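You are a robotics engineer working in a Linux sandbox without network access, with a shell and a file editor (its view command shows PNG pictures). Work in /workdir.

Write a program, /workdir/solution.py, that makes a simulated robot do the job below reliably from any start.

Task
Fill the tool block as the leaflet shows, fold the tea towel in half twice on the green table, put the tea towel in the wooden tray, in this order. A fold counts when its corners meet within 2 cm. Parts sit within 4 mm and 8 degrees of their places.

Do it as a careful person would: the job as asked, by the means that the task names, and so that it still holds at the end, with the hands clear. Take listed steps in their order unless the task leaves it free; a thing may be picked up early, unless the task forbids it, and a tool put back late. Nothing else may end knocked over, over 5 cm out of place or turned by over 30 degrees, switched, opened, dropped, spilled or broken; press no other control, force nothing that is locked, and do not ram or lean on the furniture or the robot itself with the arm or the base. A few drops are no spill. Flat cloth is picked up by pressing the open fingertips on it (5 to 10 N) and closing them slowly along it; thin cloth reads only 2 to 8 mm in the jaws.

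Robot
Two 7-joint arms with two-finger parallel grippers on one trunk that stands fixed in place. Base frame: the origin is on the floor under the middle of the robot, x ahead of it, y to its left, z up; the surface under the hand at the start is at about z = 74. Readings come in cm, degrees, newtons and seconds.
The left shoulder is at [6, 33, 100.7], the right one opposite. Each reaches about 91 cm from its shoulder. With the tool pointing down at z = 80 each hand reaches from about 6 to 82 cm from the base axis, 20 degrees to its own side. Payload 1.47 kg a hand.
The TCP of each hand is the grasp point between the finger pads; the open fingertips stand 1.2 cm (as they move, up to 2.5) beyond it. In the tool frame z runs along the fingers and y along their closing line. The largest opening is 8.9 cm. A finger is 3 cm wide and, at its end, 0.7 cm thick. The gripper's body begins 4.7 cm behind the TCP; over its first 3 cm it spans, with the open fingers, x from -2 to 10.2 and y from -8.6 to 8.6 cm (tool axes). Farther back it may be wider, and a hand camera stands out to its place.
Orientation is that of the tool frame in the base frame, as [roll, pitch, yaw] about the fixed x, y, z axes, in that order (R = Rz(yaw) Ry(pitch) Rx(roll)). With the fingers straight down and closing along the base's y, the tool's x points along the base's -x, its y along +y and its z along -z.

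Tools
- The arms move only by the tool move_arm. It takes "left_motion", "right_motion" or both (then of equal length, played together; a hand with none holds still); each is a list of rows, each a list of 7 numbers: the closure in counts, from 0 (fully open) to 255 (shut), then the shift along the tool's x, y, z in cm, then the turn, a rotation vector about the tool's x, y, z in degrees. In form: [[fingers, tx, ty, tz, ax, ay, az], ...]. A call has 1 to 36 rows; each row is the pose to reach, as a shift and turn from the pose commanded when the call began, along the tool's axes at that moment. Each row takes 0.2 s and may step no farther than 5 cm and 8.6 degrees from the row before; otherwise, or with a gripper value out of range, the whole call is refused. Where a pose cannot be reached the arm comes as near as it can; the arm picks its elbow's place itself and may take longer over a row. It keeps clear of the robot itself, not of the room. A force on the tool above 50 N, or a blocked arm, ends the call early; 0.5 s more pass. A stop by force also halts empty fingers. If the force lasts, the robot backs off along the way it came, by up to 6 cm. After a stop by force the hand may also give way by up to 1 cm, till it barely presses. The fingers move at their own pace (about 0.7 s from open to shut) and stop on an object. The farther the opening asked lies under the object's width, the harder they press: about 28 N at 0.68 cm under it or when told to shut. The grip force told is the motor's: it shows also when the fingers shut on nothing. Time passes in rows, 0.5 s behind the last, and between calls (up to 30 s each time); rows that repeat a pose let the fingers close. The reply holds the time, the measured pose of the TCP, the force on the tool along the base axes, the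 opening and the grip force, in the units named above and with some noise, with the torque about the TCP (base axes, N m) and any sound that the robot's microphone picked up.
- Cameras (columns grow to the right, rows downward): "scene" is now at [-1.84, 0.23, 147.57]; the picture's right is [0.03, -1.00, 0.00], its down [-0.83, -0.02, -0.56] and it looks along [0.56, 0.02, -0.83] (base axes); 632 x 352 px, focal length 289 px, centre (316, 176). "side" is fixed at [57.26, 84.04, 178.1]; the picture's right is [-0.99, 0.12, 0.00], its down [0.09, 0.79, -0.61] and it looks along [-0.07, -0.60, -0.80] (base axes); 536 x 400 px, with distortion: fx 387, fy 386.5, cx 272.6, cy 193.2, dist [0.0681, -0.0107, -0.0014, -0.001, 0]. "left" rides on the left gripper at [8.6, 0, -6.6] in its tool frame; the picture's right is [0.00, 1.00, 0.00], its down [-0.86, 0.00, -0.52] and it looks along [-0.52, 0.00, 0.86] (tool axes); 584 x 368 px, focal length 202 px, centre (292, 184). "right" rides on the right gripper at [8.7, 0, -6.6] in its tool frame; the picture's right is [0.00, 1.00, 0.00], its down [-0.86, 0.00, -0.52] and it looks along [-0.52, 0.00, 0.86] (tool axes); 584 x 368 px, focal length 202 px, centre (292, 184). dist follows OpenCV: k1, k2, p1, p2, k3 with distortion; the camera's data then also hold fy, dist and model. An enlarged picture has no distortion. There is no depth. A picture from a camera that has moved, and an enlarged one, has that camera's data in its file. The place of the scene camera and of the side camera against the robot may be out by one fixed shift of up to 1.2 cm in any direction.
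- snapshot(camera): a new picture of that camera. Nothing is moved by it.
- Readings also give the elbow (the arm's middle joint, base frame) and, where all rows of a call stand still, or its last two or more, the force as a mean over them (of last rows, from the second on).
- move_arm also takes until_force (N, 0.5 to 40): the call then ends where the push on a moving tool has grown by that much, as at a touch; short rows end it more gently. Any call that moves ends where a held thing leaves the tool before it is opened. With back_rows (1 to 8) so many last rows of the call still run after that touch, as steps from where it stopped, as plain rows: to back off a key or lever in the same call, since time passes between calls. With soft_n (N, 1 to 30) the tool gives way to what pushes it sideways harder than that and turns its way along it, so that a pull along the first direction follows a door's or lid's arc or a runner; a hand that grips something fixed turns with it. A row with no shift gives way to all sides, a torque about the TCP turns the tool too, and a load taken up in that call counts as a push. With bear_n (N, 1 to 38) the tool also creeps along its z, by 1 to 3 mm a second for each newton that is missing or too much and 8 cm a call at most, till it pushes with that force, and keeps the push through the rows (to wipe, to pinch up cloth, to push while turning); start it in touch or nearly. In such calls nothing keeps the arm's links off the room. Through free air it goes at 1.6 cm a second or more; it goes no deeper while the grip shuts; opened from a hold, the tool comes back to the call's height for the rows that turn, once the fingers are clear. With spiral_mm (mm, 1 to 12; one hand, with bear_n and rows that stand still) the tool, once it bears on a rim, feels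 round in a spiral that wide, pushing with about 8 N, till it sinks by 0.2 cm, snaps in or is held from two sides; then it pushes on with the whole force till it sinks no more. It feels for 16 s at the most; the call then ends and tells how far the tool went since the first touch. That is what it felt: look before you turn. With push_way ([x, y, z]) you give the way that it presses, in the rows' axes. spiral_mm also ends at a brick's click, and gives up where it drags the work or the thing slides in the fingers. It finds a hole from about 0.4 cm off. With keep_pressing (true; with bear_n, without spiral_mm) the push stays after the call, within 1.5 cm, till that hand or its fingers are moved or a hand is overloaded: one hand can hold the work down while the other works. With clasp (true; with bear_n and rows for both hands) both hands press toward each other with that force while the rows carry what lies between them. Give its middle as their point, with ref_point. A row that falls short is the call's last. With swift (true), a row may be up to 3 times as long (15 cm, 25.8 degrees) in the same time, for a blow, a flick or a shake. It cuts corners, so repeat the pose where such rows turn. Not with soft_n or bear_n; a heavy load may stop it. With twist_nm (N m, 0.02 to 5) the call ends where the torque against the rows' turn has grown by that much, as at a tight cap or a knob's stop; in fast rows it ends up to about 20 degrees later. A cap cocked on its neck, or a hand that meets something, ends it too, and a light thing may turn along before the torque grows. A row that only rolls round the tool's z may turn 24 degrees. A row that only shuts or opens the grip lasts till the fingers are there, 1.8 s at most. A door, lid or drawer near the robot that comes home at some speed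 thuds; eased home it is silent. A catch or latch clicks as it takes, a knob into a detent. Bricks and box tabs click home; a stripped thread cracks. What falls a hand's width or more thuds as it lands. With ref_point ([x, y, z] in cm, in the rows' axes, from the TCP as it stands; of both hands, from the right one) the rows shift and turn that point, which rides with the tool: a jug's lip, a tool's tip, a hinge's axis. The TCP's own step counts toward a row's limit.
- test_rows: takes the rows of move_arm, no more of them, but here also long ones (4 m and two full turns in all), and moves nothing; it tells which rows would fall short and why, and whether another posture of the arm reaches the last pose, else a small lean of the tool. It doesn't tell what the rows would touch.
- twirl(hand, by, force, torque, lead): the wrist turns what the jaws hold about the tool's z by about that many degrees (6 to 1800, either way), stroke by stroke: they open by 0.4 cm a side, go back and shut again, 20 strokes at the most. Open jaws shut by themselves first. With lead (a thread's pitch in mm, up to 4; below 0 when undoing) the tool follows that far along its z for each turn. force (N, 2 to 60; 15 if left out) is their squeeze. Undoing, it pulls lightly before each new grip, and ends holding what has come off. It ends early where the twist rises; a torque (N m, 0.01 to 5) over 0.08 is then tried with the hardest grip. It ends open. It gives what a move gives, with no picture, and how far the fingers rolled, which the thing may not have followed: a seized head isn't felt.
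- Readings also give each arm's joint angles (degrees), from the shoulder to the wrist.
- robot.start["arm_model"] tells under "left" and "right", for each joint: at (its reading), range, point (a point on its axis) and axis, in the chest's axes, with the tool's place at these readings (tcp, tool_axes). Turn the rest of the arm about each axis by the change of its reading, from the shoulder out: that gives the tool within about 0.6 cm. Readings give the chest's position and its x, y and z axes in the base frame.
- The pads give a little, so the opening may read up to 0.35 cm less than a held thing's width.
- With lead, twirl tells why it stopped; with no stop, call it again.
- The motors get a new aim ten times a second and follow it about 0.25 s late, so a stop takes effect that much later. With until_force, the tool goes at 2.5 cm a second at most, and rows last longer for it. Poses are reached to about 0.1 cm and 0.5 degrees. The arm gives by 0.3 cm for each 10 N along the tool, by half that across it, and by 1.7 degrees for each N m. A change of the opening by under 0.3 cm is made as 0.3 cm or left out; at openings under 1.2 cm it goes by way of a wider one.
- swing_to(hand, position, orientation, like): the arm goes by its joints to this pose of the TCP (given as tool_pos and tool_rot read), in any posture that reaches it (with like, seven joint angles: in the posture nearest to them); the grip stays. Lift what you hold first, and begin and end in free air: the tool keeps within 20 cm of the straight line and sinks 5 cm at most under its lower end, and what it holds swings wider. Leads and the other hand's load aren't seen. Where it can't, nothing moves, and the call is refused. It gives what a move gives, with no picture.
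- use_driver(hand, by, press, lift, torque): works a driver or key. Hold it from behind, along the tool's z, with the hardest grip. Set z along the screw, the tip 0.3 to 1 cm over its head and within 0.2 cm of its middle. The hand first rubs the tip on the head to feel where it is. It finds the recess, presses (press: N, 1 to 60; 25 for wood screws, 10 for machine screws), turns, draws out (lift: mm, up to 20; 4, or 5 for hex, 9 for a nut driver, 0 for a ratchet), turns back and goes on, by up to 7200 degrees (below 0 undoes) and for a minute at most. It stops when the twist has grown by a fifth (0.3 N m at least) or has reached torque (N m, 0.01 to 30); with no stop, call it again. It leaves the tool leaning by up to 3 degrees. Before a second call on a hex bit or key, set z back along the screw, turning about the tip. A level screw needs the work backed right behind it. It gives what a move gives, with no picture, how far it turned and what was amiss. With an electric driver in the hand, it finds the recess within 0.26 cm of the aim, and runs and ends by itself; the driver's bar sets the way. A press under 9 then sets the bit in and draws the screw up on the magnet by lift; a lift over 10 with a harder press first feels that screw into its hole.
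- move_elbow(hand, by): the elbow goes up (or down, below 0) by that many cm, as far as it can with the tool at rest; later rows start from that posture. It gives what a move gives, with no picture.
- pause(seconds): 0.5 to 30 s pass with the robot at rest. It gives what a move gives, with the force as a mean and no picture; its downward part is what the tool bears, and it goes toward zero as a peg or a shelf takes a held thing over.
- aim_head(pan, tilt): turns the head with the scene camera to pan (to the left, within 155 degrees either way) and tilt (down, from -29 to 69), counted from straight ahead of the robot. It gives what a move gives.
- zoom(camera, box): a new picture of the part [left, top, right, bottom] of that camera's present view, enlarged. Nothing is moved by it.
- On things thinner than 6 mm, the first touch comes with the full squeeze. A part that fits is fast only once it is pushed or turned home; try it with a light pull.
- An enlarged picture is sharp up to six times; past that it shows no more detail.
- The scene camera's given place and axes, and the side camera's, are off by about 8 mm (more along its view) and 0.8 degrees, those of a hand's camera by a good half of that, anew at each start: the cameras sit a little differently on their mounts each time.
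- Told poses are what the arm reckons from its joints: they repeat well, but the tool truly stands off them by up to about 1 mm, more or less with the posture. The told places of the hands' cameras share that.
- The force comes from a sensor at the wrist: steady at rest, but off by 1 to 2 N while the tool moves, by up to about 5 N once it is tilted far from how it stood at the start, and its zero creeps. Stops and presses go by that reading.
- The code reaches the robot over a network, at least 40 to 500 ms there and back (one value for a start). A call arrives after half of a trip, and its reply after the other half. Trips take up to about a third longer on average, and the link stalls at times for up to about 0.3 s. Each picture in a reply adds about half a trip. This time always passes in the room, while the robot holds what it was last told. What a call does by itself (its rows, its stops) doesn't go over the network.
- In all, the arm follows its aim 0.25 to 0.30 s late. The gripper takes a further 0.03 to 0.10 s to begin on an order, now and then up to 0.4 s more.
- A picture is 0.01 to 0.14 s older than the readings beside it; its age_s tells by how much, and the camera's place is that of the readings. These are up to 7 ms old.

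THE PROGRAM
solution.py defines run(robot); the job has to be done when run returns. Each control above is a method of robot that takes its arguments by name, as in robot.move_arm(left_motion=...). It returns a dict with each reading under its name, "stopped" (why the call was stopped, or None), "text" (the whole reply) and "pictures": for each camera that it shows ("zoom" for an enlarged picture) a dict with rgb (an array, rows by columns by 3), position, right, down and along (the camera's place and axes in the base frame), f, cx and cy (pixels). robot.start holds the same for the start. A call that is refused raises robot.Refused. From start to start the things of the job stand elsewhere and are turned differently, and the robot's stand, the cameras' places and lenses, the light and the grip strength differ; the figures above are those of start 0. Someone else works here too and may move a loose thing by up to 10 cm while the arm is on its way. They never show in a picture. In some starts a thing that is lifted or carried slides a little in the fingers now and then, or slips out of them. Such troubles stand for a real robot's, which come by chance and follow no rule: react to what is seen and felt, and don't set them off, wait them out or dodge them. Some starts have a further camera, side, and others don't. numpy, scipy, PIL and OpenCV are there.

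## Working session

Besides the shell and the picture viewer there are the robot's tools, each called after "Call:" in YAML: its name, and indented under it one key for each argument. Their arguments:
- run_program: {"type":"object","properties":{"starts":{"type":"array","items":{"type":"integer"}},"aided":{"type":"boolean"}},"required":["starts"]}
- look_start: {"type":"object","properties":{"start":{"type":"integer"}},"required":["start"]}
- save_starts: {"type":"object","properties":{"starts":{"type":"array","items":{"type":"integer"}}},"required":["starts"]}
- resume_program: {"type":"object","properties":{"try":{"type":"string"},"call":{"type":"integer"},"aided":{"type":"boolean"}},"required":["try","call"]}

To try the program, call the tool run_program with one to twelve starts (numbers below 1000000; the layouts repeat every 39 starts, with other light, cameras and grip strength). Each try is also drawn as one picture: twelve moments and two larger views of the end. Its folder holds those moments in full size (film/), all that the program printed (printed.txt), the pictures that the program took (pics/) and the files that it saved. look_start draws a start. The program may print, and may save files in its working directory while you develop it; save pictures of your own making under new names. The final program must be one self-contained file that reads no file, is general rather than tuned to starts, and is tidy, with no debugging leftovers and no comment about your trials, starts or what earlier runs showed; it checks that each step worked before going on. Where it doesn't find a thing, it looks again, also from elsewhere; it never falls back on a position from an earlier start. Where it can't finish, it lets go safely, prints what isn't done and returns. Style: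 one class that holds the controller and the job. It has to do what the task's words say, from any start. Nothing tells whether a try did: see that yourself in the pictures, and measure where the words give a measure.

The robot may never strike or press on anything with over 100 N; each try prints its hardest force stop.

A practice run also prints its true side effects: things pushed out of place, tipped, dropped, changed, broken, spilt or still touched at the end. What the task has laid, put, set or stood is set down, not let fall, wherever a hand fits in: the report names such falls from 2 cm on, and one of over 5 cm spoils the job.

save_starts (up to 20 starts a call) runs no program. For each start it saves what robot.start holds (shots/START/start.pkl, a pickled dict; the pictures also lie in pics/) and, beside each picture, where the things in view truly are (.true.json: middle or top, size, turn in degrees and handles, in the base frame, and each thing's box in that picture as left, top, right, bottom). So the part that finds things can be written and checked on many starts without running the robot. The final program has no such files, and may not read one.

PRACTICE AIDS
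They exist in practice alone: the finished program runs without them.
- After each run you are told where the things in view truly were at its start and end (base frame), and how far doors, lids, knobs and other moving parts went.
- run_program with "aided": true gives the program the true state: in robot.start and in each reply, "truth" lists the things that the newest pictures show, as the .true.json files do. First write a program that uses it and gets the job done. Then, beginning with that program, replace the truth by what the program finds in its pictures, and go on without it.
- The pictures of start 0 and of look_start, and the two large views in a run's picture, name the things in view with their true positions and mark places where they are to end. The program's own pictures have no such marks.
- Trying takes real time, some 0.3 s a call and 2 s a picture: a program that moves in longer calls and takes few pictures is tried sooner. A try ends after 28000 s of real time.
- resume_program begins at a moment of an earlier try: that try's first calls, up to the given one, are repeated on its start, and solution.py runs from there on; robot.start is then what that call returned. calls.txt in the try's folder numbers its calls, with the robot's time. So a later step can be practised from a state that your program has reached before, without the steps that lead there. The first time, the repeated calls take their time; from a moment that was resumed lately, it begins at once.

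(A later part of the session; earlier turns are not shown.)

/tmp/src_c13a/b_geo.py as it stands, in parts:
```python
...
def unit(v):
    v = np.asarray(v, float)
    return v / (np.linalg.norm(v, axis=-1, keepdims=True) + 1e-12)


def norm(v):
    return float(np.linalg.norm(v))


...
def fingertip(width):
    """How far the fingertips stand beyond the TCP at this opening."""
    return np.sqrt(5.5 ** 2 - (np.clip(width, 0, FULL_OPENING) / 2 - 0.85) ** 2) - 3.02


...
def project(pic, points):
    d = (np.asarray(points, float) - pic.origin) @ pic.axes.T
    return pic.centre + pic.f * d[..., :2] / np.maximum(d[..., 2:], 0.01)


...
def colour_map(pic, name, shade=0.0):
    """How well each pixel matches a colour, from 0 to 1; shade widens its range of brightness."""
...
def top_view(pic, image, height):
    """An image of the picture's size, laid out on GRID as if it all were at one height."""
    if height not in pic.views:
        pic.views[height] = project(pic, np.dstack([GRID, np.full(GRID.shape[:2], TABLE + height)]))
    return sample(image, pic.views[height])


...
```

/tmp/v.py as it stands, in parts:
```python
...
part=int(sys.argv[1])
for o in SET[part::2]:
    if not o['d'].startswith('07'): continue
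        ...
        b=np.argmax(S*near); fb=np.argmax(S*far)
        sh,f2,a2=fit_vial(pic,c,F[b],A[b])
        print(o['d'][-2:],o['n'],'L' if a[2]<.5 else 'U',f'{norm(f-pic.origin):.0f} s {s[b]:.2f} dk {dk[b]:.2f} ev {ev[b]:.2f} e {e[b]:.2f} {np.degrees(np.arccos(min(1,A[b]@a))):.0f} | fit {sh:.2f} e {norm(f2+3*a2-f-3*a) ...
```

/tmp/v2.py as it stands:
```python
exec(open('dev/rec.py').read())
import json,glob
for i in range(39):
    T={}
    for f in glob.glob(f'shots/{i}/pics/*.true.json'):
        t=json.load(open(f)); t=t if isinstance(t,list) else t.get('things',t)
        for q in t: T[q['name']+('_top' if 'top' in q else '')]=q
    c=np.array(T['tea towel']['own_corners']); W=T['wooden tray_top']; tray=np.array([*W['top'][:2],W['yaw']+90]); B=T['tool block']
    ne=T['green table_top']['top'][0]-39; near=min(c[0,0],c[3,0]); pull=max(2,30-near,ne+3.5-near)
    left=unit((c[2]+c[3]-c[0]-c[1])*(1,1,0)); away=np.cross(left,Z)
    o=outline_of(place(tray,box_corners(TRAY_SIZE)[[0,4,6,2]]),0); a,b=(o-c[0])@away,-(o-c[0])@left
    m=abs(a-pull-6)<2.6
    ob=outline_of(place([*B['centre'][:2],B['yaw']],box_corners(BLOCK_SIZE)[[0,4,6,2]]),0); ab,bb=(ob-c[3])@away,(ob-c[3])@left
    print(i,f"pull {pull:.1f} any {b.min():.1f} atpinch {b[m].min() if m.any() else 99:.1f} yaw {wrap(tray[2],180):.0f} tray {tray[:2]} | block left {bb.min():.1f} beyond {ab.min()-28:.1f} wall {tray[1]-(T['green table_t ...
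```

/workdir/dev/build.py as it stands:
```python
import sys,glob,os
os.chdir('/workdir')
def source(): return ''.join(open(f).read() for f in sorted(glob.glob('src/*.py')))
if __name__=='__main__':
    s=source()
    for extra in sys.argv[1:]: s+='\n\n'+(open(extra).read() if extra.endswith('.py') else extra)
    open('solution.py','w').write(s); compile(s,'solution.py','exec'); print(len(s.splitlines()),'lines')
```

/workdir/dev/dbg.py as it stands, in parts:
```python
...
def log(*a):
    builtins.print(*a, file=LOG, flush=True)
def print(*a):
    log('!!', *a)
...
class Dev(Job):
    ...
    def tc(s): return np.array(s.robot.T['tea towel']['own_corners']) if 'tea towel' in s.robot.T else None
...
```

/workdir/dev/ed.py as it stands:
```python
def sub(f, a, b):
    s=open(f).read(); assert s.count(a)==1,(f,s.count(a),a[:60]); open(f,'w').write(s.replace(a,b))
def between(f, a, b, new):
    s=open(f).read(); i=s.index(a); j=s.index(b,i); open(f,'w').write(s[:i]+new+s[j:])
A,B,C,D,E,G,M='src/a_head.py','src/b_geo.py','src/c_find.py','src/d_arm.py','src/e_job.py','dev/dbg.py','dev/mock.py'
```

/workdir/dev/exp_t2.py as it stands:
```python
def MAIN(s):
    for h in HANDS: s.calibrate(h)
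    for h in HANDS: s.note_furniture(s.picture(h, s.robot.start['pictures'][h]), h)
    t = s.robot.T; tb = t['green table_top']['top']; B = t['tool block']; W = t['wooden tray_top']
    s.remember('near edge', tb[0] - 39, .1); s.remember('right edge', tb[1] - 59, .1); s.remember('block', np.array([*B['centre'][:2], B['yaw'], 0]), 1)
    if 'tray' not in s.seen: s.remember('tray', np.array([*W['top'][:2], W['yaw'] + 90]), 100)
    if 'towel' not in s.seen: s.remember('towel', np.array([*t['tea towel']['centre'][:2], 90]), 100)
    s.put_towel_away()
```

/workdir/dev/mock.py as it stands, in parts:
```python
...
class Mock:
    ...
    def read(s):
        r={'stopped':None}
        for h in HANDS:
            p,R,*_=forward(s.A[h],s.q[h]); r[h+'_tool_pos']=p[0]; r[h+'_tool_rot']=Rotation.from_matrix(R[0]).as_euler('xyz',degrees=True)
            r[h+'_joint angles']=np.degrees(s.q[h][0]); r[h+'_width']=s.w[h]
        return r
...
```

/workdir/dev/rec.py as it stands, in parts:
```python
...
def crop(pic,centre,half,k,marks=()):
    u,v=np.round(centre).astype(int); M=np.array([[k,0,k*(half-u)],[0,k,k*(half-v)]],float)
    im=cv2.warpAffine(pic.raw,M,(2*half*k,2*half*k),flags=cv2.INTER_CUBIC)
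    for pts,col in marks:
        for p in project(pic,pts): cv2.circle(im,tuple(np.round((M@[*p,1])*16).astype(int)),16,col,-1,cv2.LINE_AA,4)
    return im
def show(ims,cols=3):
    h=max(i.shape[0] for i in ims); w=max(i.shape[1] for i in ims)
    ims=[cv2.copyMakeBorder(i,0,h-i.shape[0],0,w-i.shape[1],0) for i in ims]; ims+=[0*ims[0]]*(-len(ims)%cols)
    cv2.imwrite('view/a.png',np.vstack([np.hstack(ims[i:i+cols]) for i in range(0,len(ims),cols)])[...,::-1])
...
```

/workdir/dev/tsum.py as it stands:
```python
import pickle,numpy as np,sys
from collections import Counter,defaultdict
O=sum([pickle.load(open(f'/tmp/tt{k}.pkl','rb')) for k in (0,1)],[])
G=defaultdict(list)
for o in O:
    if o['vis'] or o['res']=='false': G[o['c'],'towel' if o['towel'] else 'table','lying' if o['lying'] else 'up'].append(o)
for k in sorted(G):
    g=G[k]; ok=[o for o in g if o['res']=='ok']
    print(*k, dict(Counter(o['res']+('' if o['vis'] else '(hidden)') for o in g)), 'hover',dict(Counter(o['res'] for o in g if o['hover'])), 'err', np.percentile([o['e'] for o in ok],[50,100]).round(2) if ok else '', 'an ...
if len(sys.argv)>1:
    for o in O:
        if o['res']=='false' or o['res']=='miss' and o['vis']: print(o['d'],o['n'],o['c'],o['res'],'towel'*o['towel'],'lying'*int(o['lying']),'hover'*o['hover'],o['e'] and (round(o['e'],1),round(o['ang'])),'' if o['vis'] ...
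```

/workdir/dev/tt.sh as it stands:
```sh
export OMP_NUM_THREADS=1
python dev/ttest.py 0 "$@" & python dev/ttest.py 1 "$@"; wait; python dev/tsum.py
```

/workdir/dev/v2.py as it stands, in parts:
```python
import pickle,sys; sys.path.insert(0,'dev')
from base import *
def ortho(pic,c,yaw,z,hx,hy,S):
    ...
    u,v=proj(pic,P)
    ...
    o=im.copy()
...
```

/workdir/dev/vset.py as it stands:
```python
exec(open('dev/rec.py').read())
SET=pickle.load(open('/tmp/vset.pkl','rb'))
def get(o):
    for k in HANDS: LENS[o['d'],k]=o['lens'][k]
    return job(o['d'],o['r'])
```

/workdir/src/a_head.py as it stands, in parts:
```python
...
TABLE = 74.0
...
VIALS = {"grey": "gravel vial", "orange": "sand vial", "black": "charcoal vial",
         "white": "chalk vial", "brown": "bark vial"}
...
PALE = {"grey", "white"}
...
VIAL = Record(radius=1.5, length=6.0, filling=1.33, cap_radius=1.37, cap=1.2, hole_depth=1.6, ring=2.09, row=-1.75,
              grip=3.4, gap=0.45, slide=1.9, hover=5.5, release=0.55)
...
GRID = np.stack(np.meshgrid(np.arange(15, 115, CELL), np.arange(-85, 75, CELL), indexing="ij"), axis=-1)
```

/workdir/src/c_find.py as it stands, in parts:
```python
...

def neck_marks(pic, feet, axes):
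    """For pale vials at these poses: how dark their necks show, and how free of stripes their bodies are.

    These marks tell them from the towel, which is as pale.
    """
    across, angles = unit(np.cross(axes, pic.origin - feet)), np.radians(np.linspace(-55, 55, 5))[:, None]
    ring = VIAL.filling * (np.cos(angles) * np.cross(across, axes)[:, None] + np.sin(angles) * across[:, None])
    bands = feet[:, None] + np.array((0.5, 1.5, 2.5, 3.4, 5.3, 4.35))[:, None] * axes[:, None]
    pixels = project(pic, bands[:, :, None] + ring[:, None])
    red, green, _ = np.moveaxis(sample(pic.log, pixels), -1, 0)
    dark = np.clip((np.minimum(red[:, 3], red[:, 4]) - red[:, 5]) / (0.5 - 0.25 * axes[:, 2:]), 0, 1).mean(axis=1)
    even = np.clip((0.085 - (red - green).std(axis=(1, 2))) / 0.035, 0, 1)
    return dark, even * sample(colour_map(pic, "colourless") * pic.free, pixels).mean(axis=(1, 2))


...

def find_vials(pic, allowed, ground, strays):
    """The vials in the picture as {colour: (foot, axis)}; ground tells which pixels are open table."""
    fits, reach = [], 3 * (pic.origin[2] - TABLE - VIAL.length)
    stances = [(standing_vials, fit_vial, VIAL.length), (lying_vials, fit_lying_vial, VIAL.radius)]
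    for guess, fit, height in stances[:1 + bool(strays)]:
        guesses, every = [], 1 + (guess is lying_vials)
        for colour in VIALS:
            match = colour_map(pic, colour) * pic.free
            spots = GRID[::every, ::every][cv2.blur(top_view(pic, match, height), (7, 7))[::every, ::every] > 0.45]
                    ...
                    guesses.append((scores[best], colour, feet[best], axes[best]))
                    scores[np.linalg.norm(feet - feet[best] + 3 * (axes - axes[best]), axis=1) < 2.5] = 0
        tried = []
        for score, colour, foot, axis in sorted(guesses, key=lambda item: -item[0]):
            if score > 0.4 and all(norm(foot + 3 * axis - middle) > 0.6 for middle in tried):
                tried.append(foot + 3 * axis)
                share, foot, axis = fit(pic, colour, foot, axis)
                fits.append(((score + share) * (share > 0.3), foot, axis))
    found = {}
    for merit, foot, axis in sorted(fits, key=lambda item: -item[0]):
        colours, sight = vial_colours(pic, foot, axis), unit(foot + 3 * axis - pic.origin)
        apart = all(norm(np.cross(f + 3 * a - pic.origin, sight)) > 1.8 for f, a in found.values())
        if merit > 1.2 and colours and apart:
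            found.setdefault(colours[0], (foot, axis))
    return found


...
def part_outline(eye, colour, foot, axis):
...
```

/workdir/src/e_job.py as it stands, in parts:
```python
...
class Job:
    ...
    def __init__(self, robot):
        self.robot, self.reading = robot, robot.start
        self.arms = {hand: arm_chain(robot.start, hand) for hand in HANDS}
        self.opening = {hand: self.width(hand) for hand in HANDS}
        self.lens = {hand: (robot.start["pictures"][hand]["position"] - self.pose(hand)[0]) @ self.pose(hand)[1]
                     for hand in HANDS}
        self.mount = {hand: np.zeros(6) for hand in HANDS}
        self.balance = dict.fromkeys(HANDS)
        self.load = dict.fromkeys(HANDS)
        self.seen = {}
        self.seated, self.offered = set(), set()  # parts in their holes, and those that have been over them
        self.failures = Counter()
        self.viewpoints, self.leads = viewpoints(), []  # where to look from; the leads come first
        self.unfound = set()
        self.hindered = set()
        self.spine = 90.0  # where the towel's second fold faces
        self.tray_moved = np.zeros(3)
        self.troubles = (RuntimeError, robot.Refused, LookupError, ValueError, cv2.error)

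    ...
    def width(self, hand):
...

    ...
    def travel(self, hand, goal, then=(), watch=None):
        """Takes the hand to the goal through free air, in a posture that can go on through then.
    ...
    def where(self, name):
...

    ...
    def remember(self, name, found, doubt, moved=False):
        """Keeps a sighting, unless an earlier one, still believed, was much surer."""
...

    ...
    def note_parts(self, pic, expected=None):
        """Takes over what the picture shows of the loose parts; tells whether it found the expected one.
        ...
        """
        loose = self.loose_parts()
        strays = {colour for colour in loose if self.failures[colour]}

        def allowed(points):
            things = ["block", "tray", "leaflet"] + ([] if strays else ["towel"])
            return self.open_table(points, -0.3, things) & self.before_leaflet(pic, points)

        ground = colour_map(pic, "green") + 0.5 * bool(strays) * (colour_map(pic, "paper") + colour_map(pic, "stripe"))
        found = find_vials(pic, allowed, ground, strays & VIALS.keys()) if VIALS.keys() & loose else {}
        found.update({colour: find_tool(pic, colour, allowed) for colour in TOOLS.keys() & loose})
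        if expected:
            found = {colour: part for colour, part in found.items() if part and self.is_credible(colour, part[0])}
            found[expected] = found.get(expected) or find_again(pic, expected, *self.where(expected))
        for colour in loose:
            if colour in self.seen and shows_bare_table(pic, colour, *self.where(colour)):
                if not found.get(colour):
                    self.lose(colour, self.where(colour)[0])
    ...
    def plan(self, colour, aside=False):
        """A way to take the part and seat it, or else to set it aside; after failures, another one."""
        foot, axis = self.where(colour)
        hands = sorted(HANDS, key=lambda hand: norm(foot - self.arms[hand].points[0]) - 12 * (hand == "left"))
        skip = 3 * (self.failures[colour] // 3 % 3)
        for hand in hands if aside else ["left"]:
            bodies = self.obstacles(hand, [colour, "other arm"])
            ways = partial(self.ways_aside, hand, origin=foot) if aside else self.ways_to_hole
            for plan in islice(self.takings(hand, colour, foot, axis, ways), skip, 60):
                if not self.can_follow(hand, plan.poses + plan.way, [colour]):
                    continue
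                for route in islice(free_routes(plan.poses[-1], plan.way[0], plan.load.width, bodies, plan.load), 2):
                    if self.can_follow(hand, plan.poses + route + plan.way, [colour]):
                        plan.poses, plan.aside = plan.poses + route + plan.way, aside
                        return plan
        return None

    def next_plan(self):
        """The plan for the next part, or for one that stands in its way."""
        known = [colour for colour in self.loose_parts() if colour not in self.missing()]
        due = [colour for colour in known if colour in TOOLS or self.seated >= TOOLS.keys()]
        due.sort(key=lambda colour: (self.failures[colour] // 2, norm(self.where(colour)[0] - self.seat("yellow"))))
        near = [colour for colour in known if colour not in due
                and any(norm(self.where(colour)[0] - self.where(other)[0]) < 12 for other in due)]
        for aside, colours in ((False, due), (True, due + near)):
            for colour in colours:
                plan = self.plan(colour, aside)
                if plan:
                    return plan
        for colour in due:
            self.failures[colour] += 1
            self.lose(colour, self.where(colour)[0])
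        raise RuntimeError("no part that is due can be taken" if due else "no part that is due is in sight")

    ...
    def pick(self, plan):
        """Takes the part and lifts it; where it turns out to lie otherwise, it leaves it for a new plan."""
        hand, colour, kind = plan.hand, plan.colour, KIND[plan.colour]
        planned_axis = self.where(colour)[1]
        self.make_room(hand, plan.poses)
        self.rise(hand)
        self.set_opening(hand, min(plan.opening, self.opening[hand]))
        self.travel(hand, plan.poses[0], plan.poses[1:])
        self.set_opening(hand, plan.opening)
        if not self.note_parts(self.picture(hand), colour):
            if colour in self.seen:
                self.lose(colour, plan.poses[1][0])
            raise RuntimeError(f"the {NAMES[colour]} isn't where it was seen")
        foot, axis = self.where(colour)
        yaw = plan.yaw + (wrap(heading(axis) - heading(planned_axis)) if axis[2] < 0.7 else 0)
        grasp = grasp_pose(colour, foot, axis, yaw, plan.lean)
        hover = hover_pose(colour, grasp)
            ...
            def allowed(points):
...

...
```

```bash
cd /workdir && python - <<'E'
s=open('/tmp/v.py').read()
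s=s.replace("for o in SET[part::2]:","ims=[]\nfor o in SET[part::4]:")
s=s[:s.index("        sh,f2,a2")]+'''        im=crop(pic,project(pic,F[fb]+3*A[fb]),50,2,[(part_outline(pic.origin,c,F[fb],A[fb])[0],(0,0,255))]); cv2.putText(im,f'{s[fb]:.2f} {dk[fb]:.2f} {ev[fb]:.2f}',(2,12),0,.5,(0,0,0),1); ims.append(im)
show(ims,7)
'''
open('/tmp/v2.py','w').write(s)
E
python /tmp/v2.py 1
```

```text
(no output)
```

View /workdir/view/a.png

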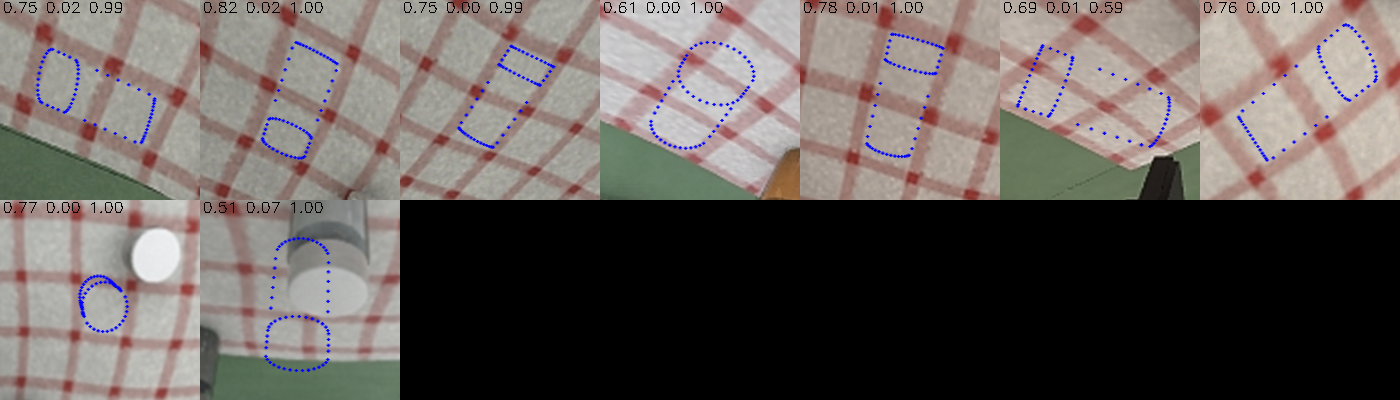

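```bash
cd /workdir && cat > /tmp/e.py <<'E'
exec(open('dev/ed.py').read())
between(C,'def find_vials','    found = {}\n    for merit','''def vial_guesses(pic, colour, lying, allowed, stray):
    """The two likeliest poses of a standing or a lying vial, as (score, colour, foot, axis).

    A stray one may also be on the towel, where a pale one shows only by its neck.
    """
    match, ground, every = colour_map(pic, colour) * pic.free, colour_map(pic, "green"), 1 + lying
    if stray and colour not in PALE:
        ground = ground + 0.5 * (colour_map(pic, "paper") + colour_map(pic, "stripe"))
    view = cv2.blur(top_view(pic, match, VIAL.radius if lying else VIAL.length), (7, 7))
    spots = GRID[::every, ::every][view[::every, ::every] > 0.45]
    reach = 3 * (pic.origin[2] - TABLE - VIAL.length)
    spots = spots[allowed(spots) & (np.linalg.norm(spots - pic.origin[:2], axis=1) < reach)]
    if not len(spots):
        return
    middles = np.c_[spots, np.full(len(spots), TABLE)]
    scores, feet, axes = (lying_vials if lying else standing_vials)(pic, match, ground, middles)
    if stray and colour in PALE:
        if lying:
            scores, feet, axes = np.r_[scores, scores], np.r_[feet, feet + VIAL.length * axes], np.r_[axes, -axes]
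        scores = np.maximum(scores, neck_marks(pic, feet, axes))
    for _ in range(2):
        best = scores.argmax()
        yield scores[best], colour, feet[best], axes[best]
        scores[np.linalg.norm(feet - feet[best] + 3 * (axes - axes[best]), axis=1) < 2.5] = 0


def find_vials(pic, allowed, strays):
    """The vials in the picture as {colour: (foot, axis)}; the strays among them may have fallen over."""
    fits = []
    for lying, fit, colours in ((False, fit_vial, VIALS), (True, fit_lying_vial, strays)):
        tried = []
        guesses = [guess for colour in colours for guess in vial_guesses(pic, colour, lying, allowed, colour in strays)]
        for score, colour, foot, axis in sorted(guesses, key=lambda item: -item[0]):
            if score > 0.4 and all(norm(foot + 3 * axis - middle) > 0.6 for middle in tried):
                tried.append(foot + 3 * axis)
                share, foot, axis = fit(pic, colour, foot, axis)
                fits.append(((score + share) * (share > 0.3), foot, axis))
''')
between(C,'def neck_marks','    across, angles','''def neck_marks(pic, feet, axes):
    """How plainly pale vials at these poses show a dark neck in a body that no stripe crosses."""
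''')
sub(C,'return dark, even * sample','return dark * even * sample')
sub(E,'''        ground = colour_map(pic, "green") + 0.5 * bool(strays) * (colour_map(pic, "paper") + colour_map(pic, "stripe"))
        found = find_vials(pic, allowed, ground, strays & VIALS.keys()) if''','''        found = find_vials(pic, allowed, strays & VIALS.keys()) if''')
E
python /tmp/e.py; cat > dev/ttest.py <<'E'
exec(open('dev/vset.py').read())
import time
part=int(sys.argv[1]); out=[]; t0=time.time(); cols=sys.argv[2].split(',') if len(sys.argv)>2 else list(VIALS)
for o in SET[part::2]:
    d,n,r,h=o['d'],o['n'],o['r'],o['h']
    if len(sys.argv)>3 and not d.startswith(sys.argv[3]): continue
    for c in cols:
        t=o['T'].get(c)
        if not t or not (t['towel'] or t['a'][2]<.5): continue
        j,pic=get(o)
        j.seen={k:v for k,v in j.seen.items() if k not in VIALS}
        for k,u in o['T'].items():
            if k!=c and u['f'][2]>70: j.remember(k,(u['f'],u['a']),10)
        j.loose_parts=lambda j=j: [k for k in VIALS if k not in j.seated]
        j.failures[c]=1; f,a=t['f'],t['a']; hover=t['vis'] and norm(f+3*a-pic.origin)<22 and (h==c or h is None)
        if hover: j.remember(c,(f+(.3,-.2,0),a),10)
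        ok=j.note_parts(pic,c if hover else None)
        e=ang=None
        if ok if hover else c in j.seen:
            F,A=j.where(c); e=norm(F+3*A-f-3*a); ang=np.degrees(np.arccos(np.clip(A@a,-1,1)))
        res='miss' if e is None else 'false' if e>1 or ang>15 else 'ok'
        out.append(dict(d=d,n=n,c=c,vis=t['vis'],res=res,e=e,ang=ang,towel=t['towel'],lying=a[2]<.5,hover=bool(hover)))
pickle.dump(out,open(f'/tmp/tt{part}.pkl','wb')); print(len(out),'cases',time.time()-t0)
E
time sh dev/tt.sh white,grey
```

```text
167 cases 232.4607298374176
169 cases 232.99632143974304
grey table lying {'ok': 22, 'miss': 4, 'false(hidden)': 3} hover {'ok': 12} err [0.14 0.28] ang 3
grey towel lying {'ok': 4, 'false': 1, 'miss': 3} hover {'ok': 1} err [0.14 0.22] ang 1
grey towel up {'ok': 22, 'false(hidden)': 3, 'miss': 4} hover {'ok': 7} err [0.17 0.57] ang 0
white table lying {'ok': 32, 'false(hidden)': 1, 'miss': 4, 'false': 1} hover {'ok': 14} err [0.12 0.39] ang 1
white towel lying {'ok': 37, 'miss': 4, 'false': 1} hover {'ok': 10} err [0.12 0.49] ang 7
white towel up {'ok': 10, 'miss': 3} hover {'ok': 5} err [0.12 0.37] ang 0
real	3m54.156s
user	7m27.577s
sys	0m10.708s
```

```bash
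cd /workdir && python dev/tsum.py 1 | tail -n +7 | sed 's/_start2../ /; s/np.float64//g'; sh dev/tt.sh black,brown,orange; python dev/tsum.py 1 | grep _start | sed 's/_start2../ /; s/np.float64//g'
```

```text
033_start10007 64 white false  lying  (2.4, 90) hidden
033_start10007 92 white miss  lying  None 
033_start10007 92 grey miss  lying  None 
033_start10013 64 white false  lying  (1.8, 90) 
073 21 256 white miss towel lying  None 
073 21 314 white miss towel lying  None 
074 01 108 grey false  lying  (0.3, 179) hidden
074 10 116 grey false towel   (34.2, 0) hidden
074 19 110 grey false towel lying  (22.0, 90) 
074 26 106 white miss towel lying  None 
074 35 94 white miss towel   None 
033_start10003 94 white miss  lying  None 
033_start10003 100 grey miss  lying  None 
033_start10011 98 grey miss  lying  None 
033_start10011 118 white miss  lying  None 
033_start10011 118 grey miss  lying  None 
033_start10013 89 white miss  lying  None 
073 21 310 white miss towel lying  None 
074 01 89 grey false  lying  (0.4, 178) hidden
074 01 128 grey false  lying  (0.1, 179) hidden
074 10 95 grey miss towel   None 
074 10 114 grey false towel   (34.2, 0) hidden
074 13 84 grey miss towel   None 
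074 13 95 white false towel lying  (1.1, 12) 
074 19 74 grey miss towel lying  None 
074 19 86 grey miss towel lying  None 
074 19 92 grey miss towel lying  None 
074 35 67 white miss towel   None 
074 35 67 grey miss towel   None 
074 35 91 grey miss towel   None 
074 38 78 white miss towel   None 
074 38 110 grey false towel   (16.5, 0) hidden
242 cases 282.0980668067932
246 cases 290.4188377857208
black table lying {'false': 2, 'false(hidden)': 3, 'miss': 10, 'ok': 15} hover {'ok': 6} err [0.17 0.39] ang 6
black towel lying {'false(hidden)': 2, 'ok': 17, 'miss': 1, 'false': 2} hover {'ok': 2} err [0.14 0.34] ang 2
black towel up {'ok': 12, 'false': 1} hover {'ok': 2} err [0.15 0.44] ang 0
brown table lying {'false(hidden)': 7, 'ok': 9, 'miss': 5} hover {'ok': 5} err [0.11 0.31] ang 3
brown towel lying {'ok': 5, 'false(hidden)': 1} hover {'ok': 1} err [0.19 0.22] ang 1
brown towel up {'ok': 41, 'miss': 1, 'false(hidden)': 1} hover {'ok': 8} err [0.14 0.55] ang 0
orange table lying {'ok': 13, 'miss': 2} hover {'ok': 6} err [0.1  0.36] ang 2
orange towel lying {'ok': 7, 'false': 3, 'miss': 2} hover {'ok': 1} err [0.23 0.58] ang 8
orange towel up {'ok': 40, 'miss': 2} hover {'ok': 6} err [0.15 0.53] ang 0
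032_start10009 189 brown false  lying  (0.4, 179) hidden
032_start10009 235 brown false  lying  (0.5, 179) hidden
032_start10009 281 brown false  lying  (0.2, 179) hidden
033_start10003 65 black false  lying  (1.5, 90) 
033_start10003 71 black false  lying  (2.8, 90) hidden
033_start10003 91 black miss  lying  None 
033_start10003 115 orange miss  lying  None 
033_start10007 64 brown false  lying  (0.3, 180) hidden
033_start10007 70 brown false  lying  (0.1, 180) hidden
033_start10007 79 brown false  lying  (0.1, 180) hidden
033_start10011 94 brown miss  lying  None 
074 01 117 black false towel   (2.7, 0) 
074 04 78 black miss  lying  None 
074 04 85 black miss  lying  None 
074 04 93 black miss  lying  None 
074 04 106 brown false towel lying  (6.4, 90) hidden
074 10 75 black false towel lying  (2.2, 90) hidden
074 10 122 orange miss towel   None 
074 19 83 brown miss towel   None 
074 19 83 orange miss towel   None 
074 38 75 orange false towel lying  (2.2, 90) 
074 38 91 orange miss towel lying  None 
074 38 99 black false towel lying  (7.6, 90) hidden
074 38 112 orange false towel lying  (3.6, 90) 
032_start10009 309 brown false  lying  (0.3, 179) hidden
033_start10003 68 black miss  lying  None 
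033_start10003 79 brown miss  lying  None 
033_start10003 86 black miss  lying  None 
033_start10003 86 orange miss  lying  None 
033_start10003 94 brown miss  lying  None 
033_start10003 100 brown miss  lying  None 
033_start10011 109 brown miss  lying  None 
033_start10013 61 black false  lying  (32.7, 90) hidden
033_start10013 67 black false  lying  (1.7, 90) 
033_start10013 83 black miss  lying  None 
033_start10013 97 black miss  lying  None 
074 04 88 black miss  lying  None 
074 04 111 black false  lying  (10.3, 90) hidden
074 04 122 black miss  lying  None 
074 10 85 black miss towel lying  None 
074 10 95 black false towel lying  (4.2, 90) 
074 10 95 brown false towel   (7.8, 0) hidden
074 10 119 black false towel lying  (2.5, 90) 
074 38 78 orange miss towel lying  None 
074 38 83 orange false towel lying  (4.7, 90) 
```

```bash
cd /workdir && cat > /tmp/e.py <<'E'
exec(open('dev/ed.py').read())
sub(E,'''        self.failures = Counter()
''','''        self.failures = Counter()
        self.unreached = Counter()  # how often a hand has found no way to a part
''')
sub(E,'''        for hand in hands if aside else ["left"]:
            bodies''','''        for hand in hands if aside else ["left"]:
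            if self.unreached[hand, colour] > 1:
                continue
            bodies''')
sub(E,'''        for colour in due:
            self.failures[colour] += 1
''','''        self.unreached.clear()
        for colour in due:
            self.failures[colour] += 1
''')
sub(E,'''        self.travel(hand, plan.poses[0], plan.poses[1:])
''','''        self.unreached[hand, colour] += 1
        self.travel(hand, plan.poses[0], plan.poses[1:])
        del self.unreached[hand, colour]
''')
E
python /tmp/e.py; cat > dev/exp_t3.py <<'E'
class Dev(Dev):
    tag = None
    def state(s, tag):
        t = s.tc(); p, R = s.pose('right'); tip = p + R[:, 2] * fingertip(s.width('right'))
        F = np.array([s.away, -s.inw, Z]).T
        log(f"   ST {tag:6} w {s.width('right'):.2f} tip {((tip - s.t0) @ F).round(1)} f {np.round(s.reading['right_ft_force'], 1)}", *[((q - s.t0) @ F).round(1) for q in t])
    def send(s, paths, **o):
        r = super().send(paths, **o)
        if s.tag: s.state(s.tag)
        return r
    def fold_across(s, c):
        s.inw = unit(c[0] - c[3]); s.away = np.cross(Z, s.inw); s.t0 = s.tc()[0] * (1, 1, 0) + TABLE * Z
        super().fold_across(c); s.tag = None
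    def draw(s, ways, step=1.5):
        if len(ways) == 1 and len(ways['right']) == 6: s.tag = 'draw'
        super().draw(ways, step)
    def glide(s, ways, step, **o):
        if s.tag and step == 0.7:
            s.tag = 'stroke'; w = ways['right']
            for pose in (w[0], w[1], between(w[1], w[2], 1, 1, 2)[0], w[2]): r = super().glide({'right': [pose]}, step)
            s.tag = 'lift'
            return r
        return super().glide(ways, step, **o)
    def lay_in_tray(s, c): raise KeyboardInterrupt
_M = MAIN
def MAIN(s):
    try: _M(s)
    except KeyboardInterrupt: pass
E
python dev/build.py dev/dbg.py dev/exp_t2.py dev/exp_t3.py
```

```text
2307 lines
```

Call:
run_program:
  starts: [27317,27320,27323,27328,27333,27334]
  aided: true

```text
start 27317: the program ran to its end; ended at 94 s after 38 calls; force stops 0; side effects: none; picture: runs/075_start27317/film.png
truly, at the start (base frame, cm): tool block middle [60.4, 34.0, 76.0], turned 89.0 degrees; little spade middle [41.3, 24.9, 74.7], turned 177.0 degrees; little rake middle [29.7, 31.9, 74.7], turned -178.0 degrees; little tamper middle [47.7, 32.5, 74.7], turned 180.0 degrees; little brush middle [35.5, 21.5, 74.7], turned -180.0 degrees; little dibber middle [51.8, 24.8, 74.7], turned -178.0 degrees; gravel vial middle [63.9, -0.8, 77.0], turned -85.0 degrees; sand vial middle [77.4, -2.9, 77.0], turned -58.0 degrees; charcoal vial middle [64.5, -13.1, 77.0], turned 17.0 degrees; chalk vial middle [76.5, 9.6, 77.0], turned 17.0 degrees; bark vial middle [69.5, 9.4, 77.0], turned 97.0 degrees; tea towel middle [42.7, -6.4, 74.1], its own corners [[26.8, -26.0, 74.1], [54.9, -27.7, 74.1], [57.9, 12.4, 74.1], [29.8, 14.1, 74.1]], 100% lying open; green table top [66.5,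 -5.0, 74.0], turned 90.0 degrees; wooden tray top [48.5, -48.0, 74.5], turned 84.0 degrees; wooden tray middle [48.5, -48.0, 75.4], turned -96.0 degrees
truly, at the end (base frame, cm): tool block middle [60.4, 34.0, 76.0], turned 89.0 degrees; little spade middle [41.3, 24.9, 74.7], turned 177.0 degrees; little rake middle [29.7, 31.9, 74.7], turned -178.0 degrees; little tamper middle [47.7, 32.5, 74.7], turned 180.0 degrees; little brush middle [35.5, 21.5, 74.7], turned -180.0 degrees; little dibber middle [51.8, 24.8, 74.7], turned -178.0 degrees; gravel vial middle [63.9, -0.8, 77.0], turned -85.0 degrees; sand vial middle [77.4, -2.9, 77.0], turned -58.0 degrees; charcoal vial middle [64.5, -13.1, 77.0], turned 17.0 degrees; chalk vial middle [76.5, 9.6, 77.0], turned 17.0 degrees; bark vial middle [69.5, 9.4, 77.0], turned 97.0 degrees; tea towel middle [37.6, -17.5, 74.5], its own corners [[30.0, -26.1, 74.1], [30.5, -25.9, 74.3], [29.4, -26.9, 74.4], [29.8, -26.1, 75.3]], 29% lying open; green table top [66.5, -5.0, 74.0], turned 90.0 degrees; wooden tray top [48.5, -48.0, 74.5], turned 84.0 degrees; folded yellow t-shirt middle [51.5, 71.8, 77.1], turned -89.0 degrees; folded yellow t-shirt middle [51.8, 72.2, 75.0], turned -91.0 degrees

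start 27320: the program ran to its end; ended at 90 s after 40 calls; force stops 0; side effects: none; picture: runs/075_start27320/film.png
truly, at the start (base frame, cm): tool block middle [61.4, 24.6, 76.0], turned 84.0 degrees; little spade middle [41.0, 26.5, 74.7], turned -178.0 degrees; little rake middle [31.6, 33.0, 74.7], turned 178.0 degrees; little tamper middle [44.9, 27.8, 74.7], turned 179.0 degrees; little brush middle [36.5, 26.6, 74.7], turned 173.0 degrees; little dibber middle [49.4, 30.4, 74.7], turned -172.0 degrees; gravel vial middle [63.1, -22.4, 77.0], turned 131.0 degrees; sand vial middle [81.7, -12.6, 77.0], turned 106.0 degrees; charcoal vial middle [82.1, -3.5, 77.0], turned 7.0 degrees; chalk vial middle [72.7, -5.9, 77.0], turned -99.0 degrees; bark vial middle [64.4, 4.9, 77.0], turned 21.0 degrees; tea towel middle [43.7, -7.2, 74.1], its own corners [[29.6, -28.2, 74.1], [57.7, -27.4, 74.1], [57.1, 12.9, 74.1], [29.0, 12.1, 74.1]], 100% lying open; green table top [66.5, -5.0, 74.0], turned 90.0 degrees; wooden tray top [52.9, -44.5, 74.5], turned 73.0 degrees; wooden tray middle [52.9, -44.5, 75.4], turned -107.0 degrees
truly, at the end (base frame, cm): tool block middle [61.4, 24.6, 76.0], turned 84.0 degrees; little spade middle [41.0, 26.5, 74.7], turned -178.0 degrees; little rake middle [31.6, 33.0, 74.7], turned 178.0 degrees; little tamper middle [44.9, 27.8, 74.7], turned 179.0 degrees; little brush middle [36.5, 26.6, 74.7], turned 173.0 degrees; little dibber middle [49.4, 30.4, 74.7], turned -172.0 degrees; gravel vial middle [63.2, -22.4, 77.0], turned 130.0 degrees; sand vial middle [81.7, -12.6, 77.0], turned 106.0 degrees; charcoal vial middle [82.1, -3.5, 77.0], turned 7.0 degrees; chalk vial middle [72.7,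 -5.9, 77.0], turned -99.0 degrees; bark vial middle [64.4, 4.9, 77.0], turned 21.0 degrees; tea towel middle [37.3, -19.3, 74.4], its own corners [[30.6, -28.1, 74.1], [30.6, -27.7, 74.3], [30.2, -29.5, 74.1], [30.7, -29.5, 75.2]], 28% lying open; green table top [66.5, -5.0, 74.0], turned 90.0 degrees; wooden tray top [52.9, -44.5, 74.5], turned 73.0 degrees; folded yellow t-shirt middle [51.5, 71.8, 77.1], turned -89.0 degrees; folded yellow t-shirt middle [51.8, 72.2, 75.0], turned -91.0 degrees

start 27323: the program ran to its end; ended at 92 s after 38 calls; force stops 0; side effects: none; picture: runs/075_start27323/film.png
truly, at the start (base frame, cm): tool block middle [55.6, 31.7, 76.0], turned -95.0 degrees; little spade middle [35.8, 26.8, 74.7], turned -176.0 degrees; little rake middle [25.6, 26.9, 74.7], turned 180.0 degrees; little tamper middle [40.6, 25.8, 74.7], turned -176.0 degrees; little brush middle [31.4, 27.9, 74.7], turned 178.0 degrees; little dibber middle [46.1, 25.6, 74.7], turned -168.0 degrees; gravel vial middle [56.3, 11.1, 77.0], turned 80.0 degrees; sand vial middle [40.4, 15.3, 77.0], turned 16.0 degrees; charcoal vial middle [65.2, -18.4, 77.0], turned 141.0 degrees; chalk vial middle [60.9, -6.2, 77.0], turned 23.0 degrees; bark vial middle [71.8, 2.0, 77.0], turned 17.0 degrees; tea towel middle [38.1, -9.1, 74.1], its own corners [[23.7, -29.8, 74.1], [51.8, -29.5, 74.1], [51.9, 10.8, 74.1], [23.7, 10.4, 74.1]], 100% lying open; green table top [61.5, -5.0, 74.0], turned 90.0 degrees; wooden tray top [47.6, -49.1, 74.5], turned 101.0 degrees; tool block leaflet middle [76.3, 30.0, 87.3], turned -91.0 degrees
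truly, at the end (base frame, cm): tool block middle [55.6, 31.7, 76.0], turned -95.0 degrees; little spade middle [35.8, 26.8, 74.7], turned -176.0 degrees; little rake middle [25.6, 26.9, 74.7], turned 180.0 degrees; little tamper middle [40.6, 25.8, 74.7], turned -176.0 degrees; little brush middle [31.4, 27.9, 74.7], turned 178.0 degrees; little dibber middle [46.1, 25.6, 74.7], turned -168.0 degrees; gravel vial middle [56.3, 11.1, 77.0], turned 80.0 degrees; sand vial middle [40.4, 15.3, 77.0], turned 16.0 degrees; charcoal vial middle [65.2, -18.4, 77.0], turned 141.0 degrees; chalk vial middle [60.9, -6.2, 77.0], turned 23.0 degrees; bark vial middle [71.8, 2.0, 77.0], turned 17.0 degrees; tea towel middle [35.6, -20.4, 74.5], its own corners [[28.8, -29.6, 74.1], [28.8, -29.2, 74.3], [28.1, -30.3, 74.5], [28.5, -29.2, 75.5]], 29% lying open; green table top [61.5, -5.0, 74.0], turned 90.0 degrees; wooden tray top [47.6, -49.1, 74.5], turned 101.0 degrees; folded yellow t-shirt middle [46.5, 71.8, 77.1], turned -89.0 degrees; folded yellow t-shirt middle [46.8, 72.2, 75.0], turned -91.0 degrees

start 27328: the program ran to its end; ended at 87 s after 44 calls; force stops 0; side effects: none; picture: runs/075_start27328/film.png
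truly, at the start (base frame, cm): tool block middle [54.7, 36.4, 76.0], turned 87.0 degrees; little spade middle [34.8, 31.3, 74.7], turned -178.0 degrees; little rake middle [25.3, 25.3, 74.7], turned -175.0 degrees; little tamper middle [39.1, 31.6, 74.7], turned 178.0 degrees; little brush middle [30.3, 31.1, 74.7], turned 179.0 degrees; little dibber middle [44.2, 34.0, 74.7], turned -176.0 degrees; gravel vial middle [55.7, 19.5, 77.0], turned -126.0 degrees; sand vial middle [57.0, -8.2, 77.0], turned 152.0 degrees; charcoal vial middle [77.1, 5.2, 77.0], turned 165.0 degrees; chalk vial middle [57.0, -2.1, 77.1], turned -64.0 degrees; bark vial middle [40.7, 20.3, 77.0], turned -8.0 degrees; tea towel middle [41.7, -4.6, 74.1], its own corners [[25.5, -24.0, 74.1], [53.6, -26.0, 74.1], [57.2, 13.9, 74.1], [29.2, 16.2, 74.1]], 100% lying open; green table top [61.5, 0.0, 74.0], turned 90.0 degrees; wooden tray top [47.4, -43.9, 74.5], turned 110.0 degrees
truly, at the end (base frame, cm): tool block middle [54.7, 36.4, 76.0], turned 87.0 degrees; little spade middle [34.8, 31.3, 74.7], turned -178.0 degrees; little rake middle [25.3, 25.3, 74.7], turned -175.0 degrees; little tamper middle [39.1, 31.6, 74.7], turned 178.0 degrees; little brush middle [30.3, 31.1, 74.7], turned 179.0 degrees; little dibber middle [44.2, 34.0, 74.7], turned -176.0 degrees; gravel vial middle [55.7, 19.5, 77.0], turned -126.0 degrees; sand vial middle [57.2, -8.2, 77.0], turned 155.0 degrees; charcoal vial middle [77.1, 5.2, 77.0], turned 165.0 degrees; chalk vial middle [58.1, -2.3, 77.0], turned -69.0 degrees; bark vial middle [40.7, 20.3, 77.0], turned -8.0 degrees; tea towel middle [36.7, -15.4, 74.6], its own corners [[29.8, -24.6, 74.1], [28.6, -23.9, 74.1], [29.5, -25.5,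 74.1], [32.2, -24.2, 75.9]], 29% lying open; green table top [61.5, 0.0, 74.0], turned 90.0 degrees; wooden tray top [47.4, -43.9, 74.5], turned 110.0 degrees; folded yellow t-shirt middle [46.5, 76.8, 77.1], turned -89.0 degrees; wooden tray middle [47.4, -43.9, 75.4], turned -70.0 degrees

start 27333: the program ran to its end; ended at 97 s after 38 calls; force stops 0; side effects: none; picture: runs/075_start27333/film.png
truly, at the start (base frame, cm): tool block middle [56.0, 39.9, 76.0], turned -100.0 degrees; little spade middle [35.7, 34.4, 74.7], turned 175.0 degrees; little rake middle [27.2, 32.8, 74.7], turned 179.0 degrees; little tamper middle [40.3, 38.9, 74.7], turned 179.0 degrees; little brush middle [31.2, 35.1, 74.7], turned -179.0 degrees; little dibber middle [44.5, 42.8, 74.7], turned -173.0 degrees; gravel vial middle [58.8, -2.3, 77.0], turned 80.0 degrees; sand vial middle [57.5, 7.6, 77.0], turned -68.0 degrees; charcoal vial middle [63.7, 14.4, 77.0], turned 44.0 degrees; chalk vial middle [59.4, 21.7, 77.0], turned -107.0 degrees; bark vial middle [64.0, 4.2, 77.0], turned 153.0 degrees; tea towel middle [39.9, 3.8, 74.1], its own corners [[24.9, -16.6, 74.1], [53.1, -16.9, 74.1], [54.2, 23.3, 74.1], [26.0, 23.7, 74.1]], 100% lying open; green table top [61.5, 5.0, 74.0], turned 90.0 degrees; wooden tray top [52.1, -38.8, 74.5], turned 104.0 degrees; tool block leaflet middle [82.6, 30.3, 87.3], turned -98.0 degrees
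truly, at the end (base frame, cm): tool block middle [56.0, 39.9, 76.0], turned -100.0 degrees; little spade middle [35.7, 34.4, 74.7], turned 175.0 degrees; little rake middle [27.2, 32.8, 74.7], turned 179.0 degrees; little tamper middle [40.3, 38.9, 74.7], turned 179.0 degrees; little brush middle [31.2, 35.1, 74.7], turned -179.0 degrees; little dibber middle [44.5, 42.8, 74.7], turned -173.0 degrees; gravel vial middle [58.8, -2.3, 77.0], turned 80.0 degrees; sand vial middle [57.5, 7.6, 77.0], turned -68.0 degrees; charcoal vial middle [63.7, 14.4, 77.0], turned 44.0 degrees; chalk vial middle [59.4, 21.7, 77.0], turned -107.0 degrees; bark vial middle [64.0, 4.2, 77.0], turned 153.0 degrees; tea towel middle [36.3, -8.0, 74.5], its own corners [[29.3, -16.5, 74.1], [29.4, -16.2, 74.2], [28.2, -17.3, 74.3], [29.4, -18.0, 75.2]], 28% lying open; green table top [61.5, 5.0, 74.0], turned 90.0 degrees; wooden tray top [52.1, -38.8, 74.5], turned 104.0 degrees; folded yellow t-shirt middle [46.5, 81.8, 77.1], turned -89.0 degrees

start 27334: the program ran to its end; ended at 82 s after 36 calls; force stops 0; side effects: none; picture: runs/075_start27334/film.png
truly, at the start (base frame, cm): tool block middle [65.9, 32.2, 76.0], turned 109.0 degrees; little spade middle [46.3, 25.1, 74.7], turned 178.0 degrees; little rake middle [36.3, 31.2, 74.7], turned 174.0 degrees; little tamper middle [50.6, 27.9, 74.7], turned 176.0 degrees; little brush middle [40.8, 24.5, 74.7], turned 178.0 degrees; little dibber middle [54.3, 28.2, 74.7], turned 178.0 degrees; gravel vial middle [76.1, 5.0, 77.0], turned -73.0 degrees; sand vial middle [83.4, -3.8, 77.0], turned -116.0 degrees; charcoal vial middle [70.3, 3.6, 77.0], turned 59.0 degrees; chalk vial middle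 [73.9, -19.2, 77.0], turned -122.0 degrees; bark vial middle [63.3, 13.9, 77.0], turned 174.0 degrees; tea towel middle [49.7, -8.4, 74.1], its own corners [[34.8, -28.9, 74.1], [63.0, -29.1, 74.1], [63.9, 11.2, 74.1], [35.7, 11.4, 74.1]], 100% lying open; green table top [71.5, -5.0, 74.0], turned 90.0 degrees; wooden tray top [56.6, -45.0, 74.5], turned 93.0 degrees
truly, at the end (base frame, cm): tool block middle [65.9, 32.2, 76.0], turned 109.0 degrees; little spade middle [46.3, 25.1, 74.7], turned 178.0 degrees; little rake middle [36.3, 31.2, 74.7], turned 174.0 degrees; little tamper middle [50.6, 27.9, 74.7], turned 176.0 degrees; little brush middle [40.8, 24.5, 74.7], turned 178.0 degrees; little dibber middle [54.3, 28.2, 74.7], turned 178.0 degrees; gravel vial middle [76.1, 5.0, 77.0], turned -73.0 degrees; sand vial middle [83.4, -3.8, 77.0], turned -116.0 degrees; charcoal vial middle [70.3, 3.6, 77.0], turned 59.0 degrees; chalk vial middle [73.9, -19.2, 77.0], turned -122.0 degrees; bark vial middle [63.3, 13.9, 77.0], turned 174.0 degrees; tea towel middle [38.7, -20.2, 74.4], its own corners [[32.0, -28.2, 74.1], [29.8, -26.9, 73.2], [30.1, -29.6, 73.5], [32.1, -29.6, 75.2]], 31% lying open; green table top [71.5, -5.0, 74.0], turned 90.0 degrees; wooden tray top [56.6, -45.0, 74.5], turned 93.0 degrees; folded yellow t-shirt middle [56.5, 71.8, 77.1], turned -89.0 degrees; wooden tray middle [56.6, -45.0, 75.4], turned -87.0 degrees
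```

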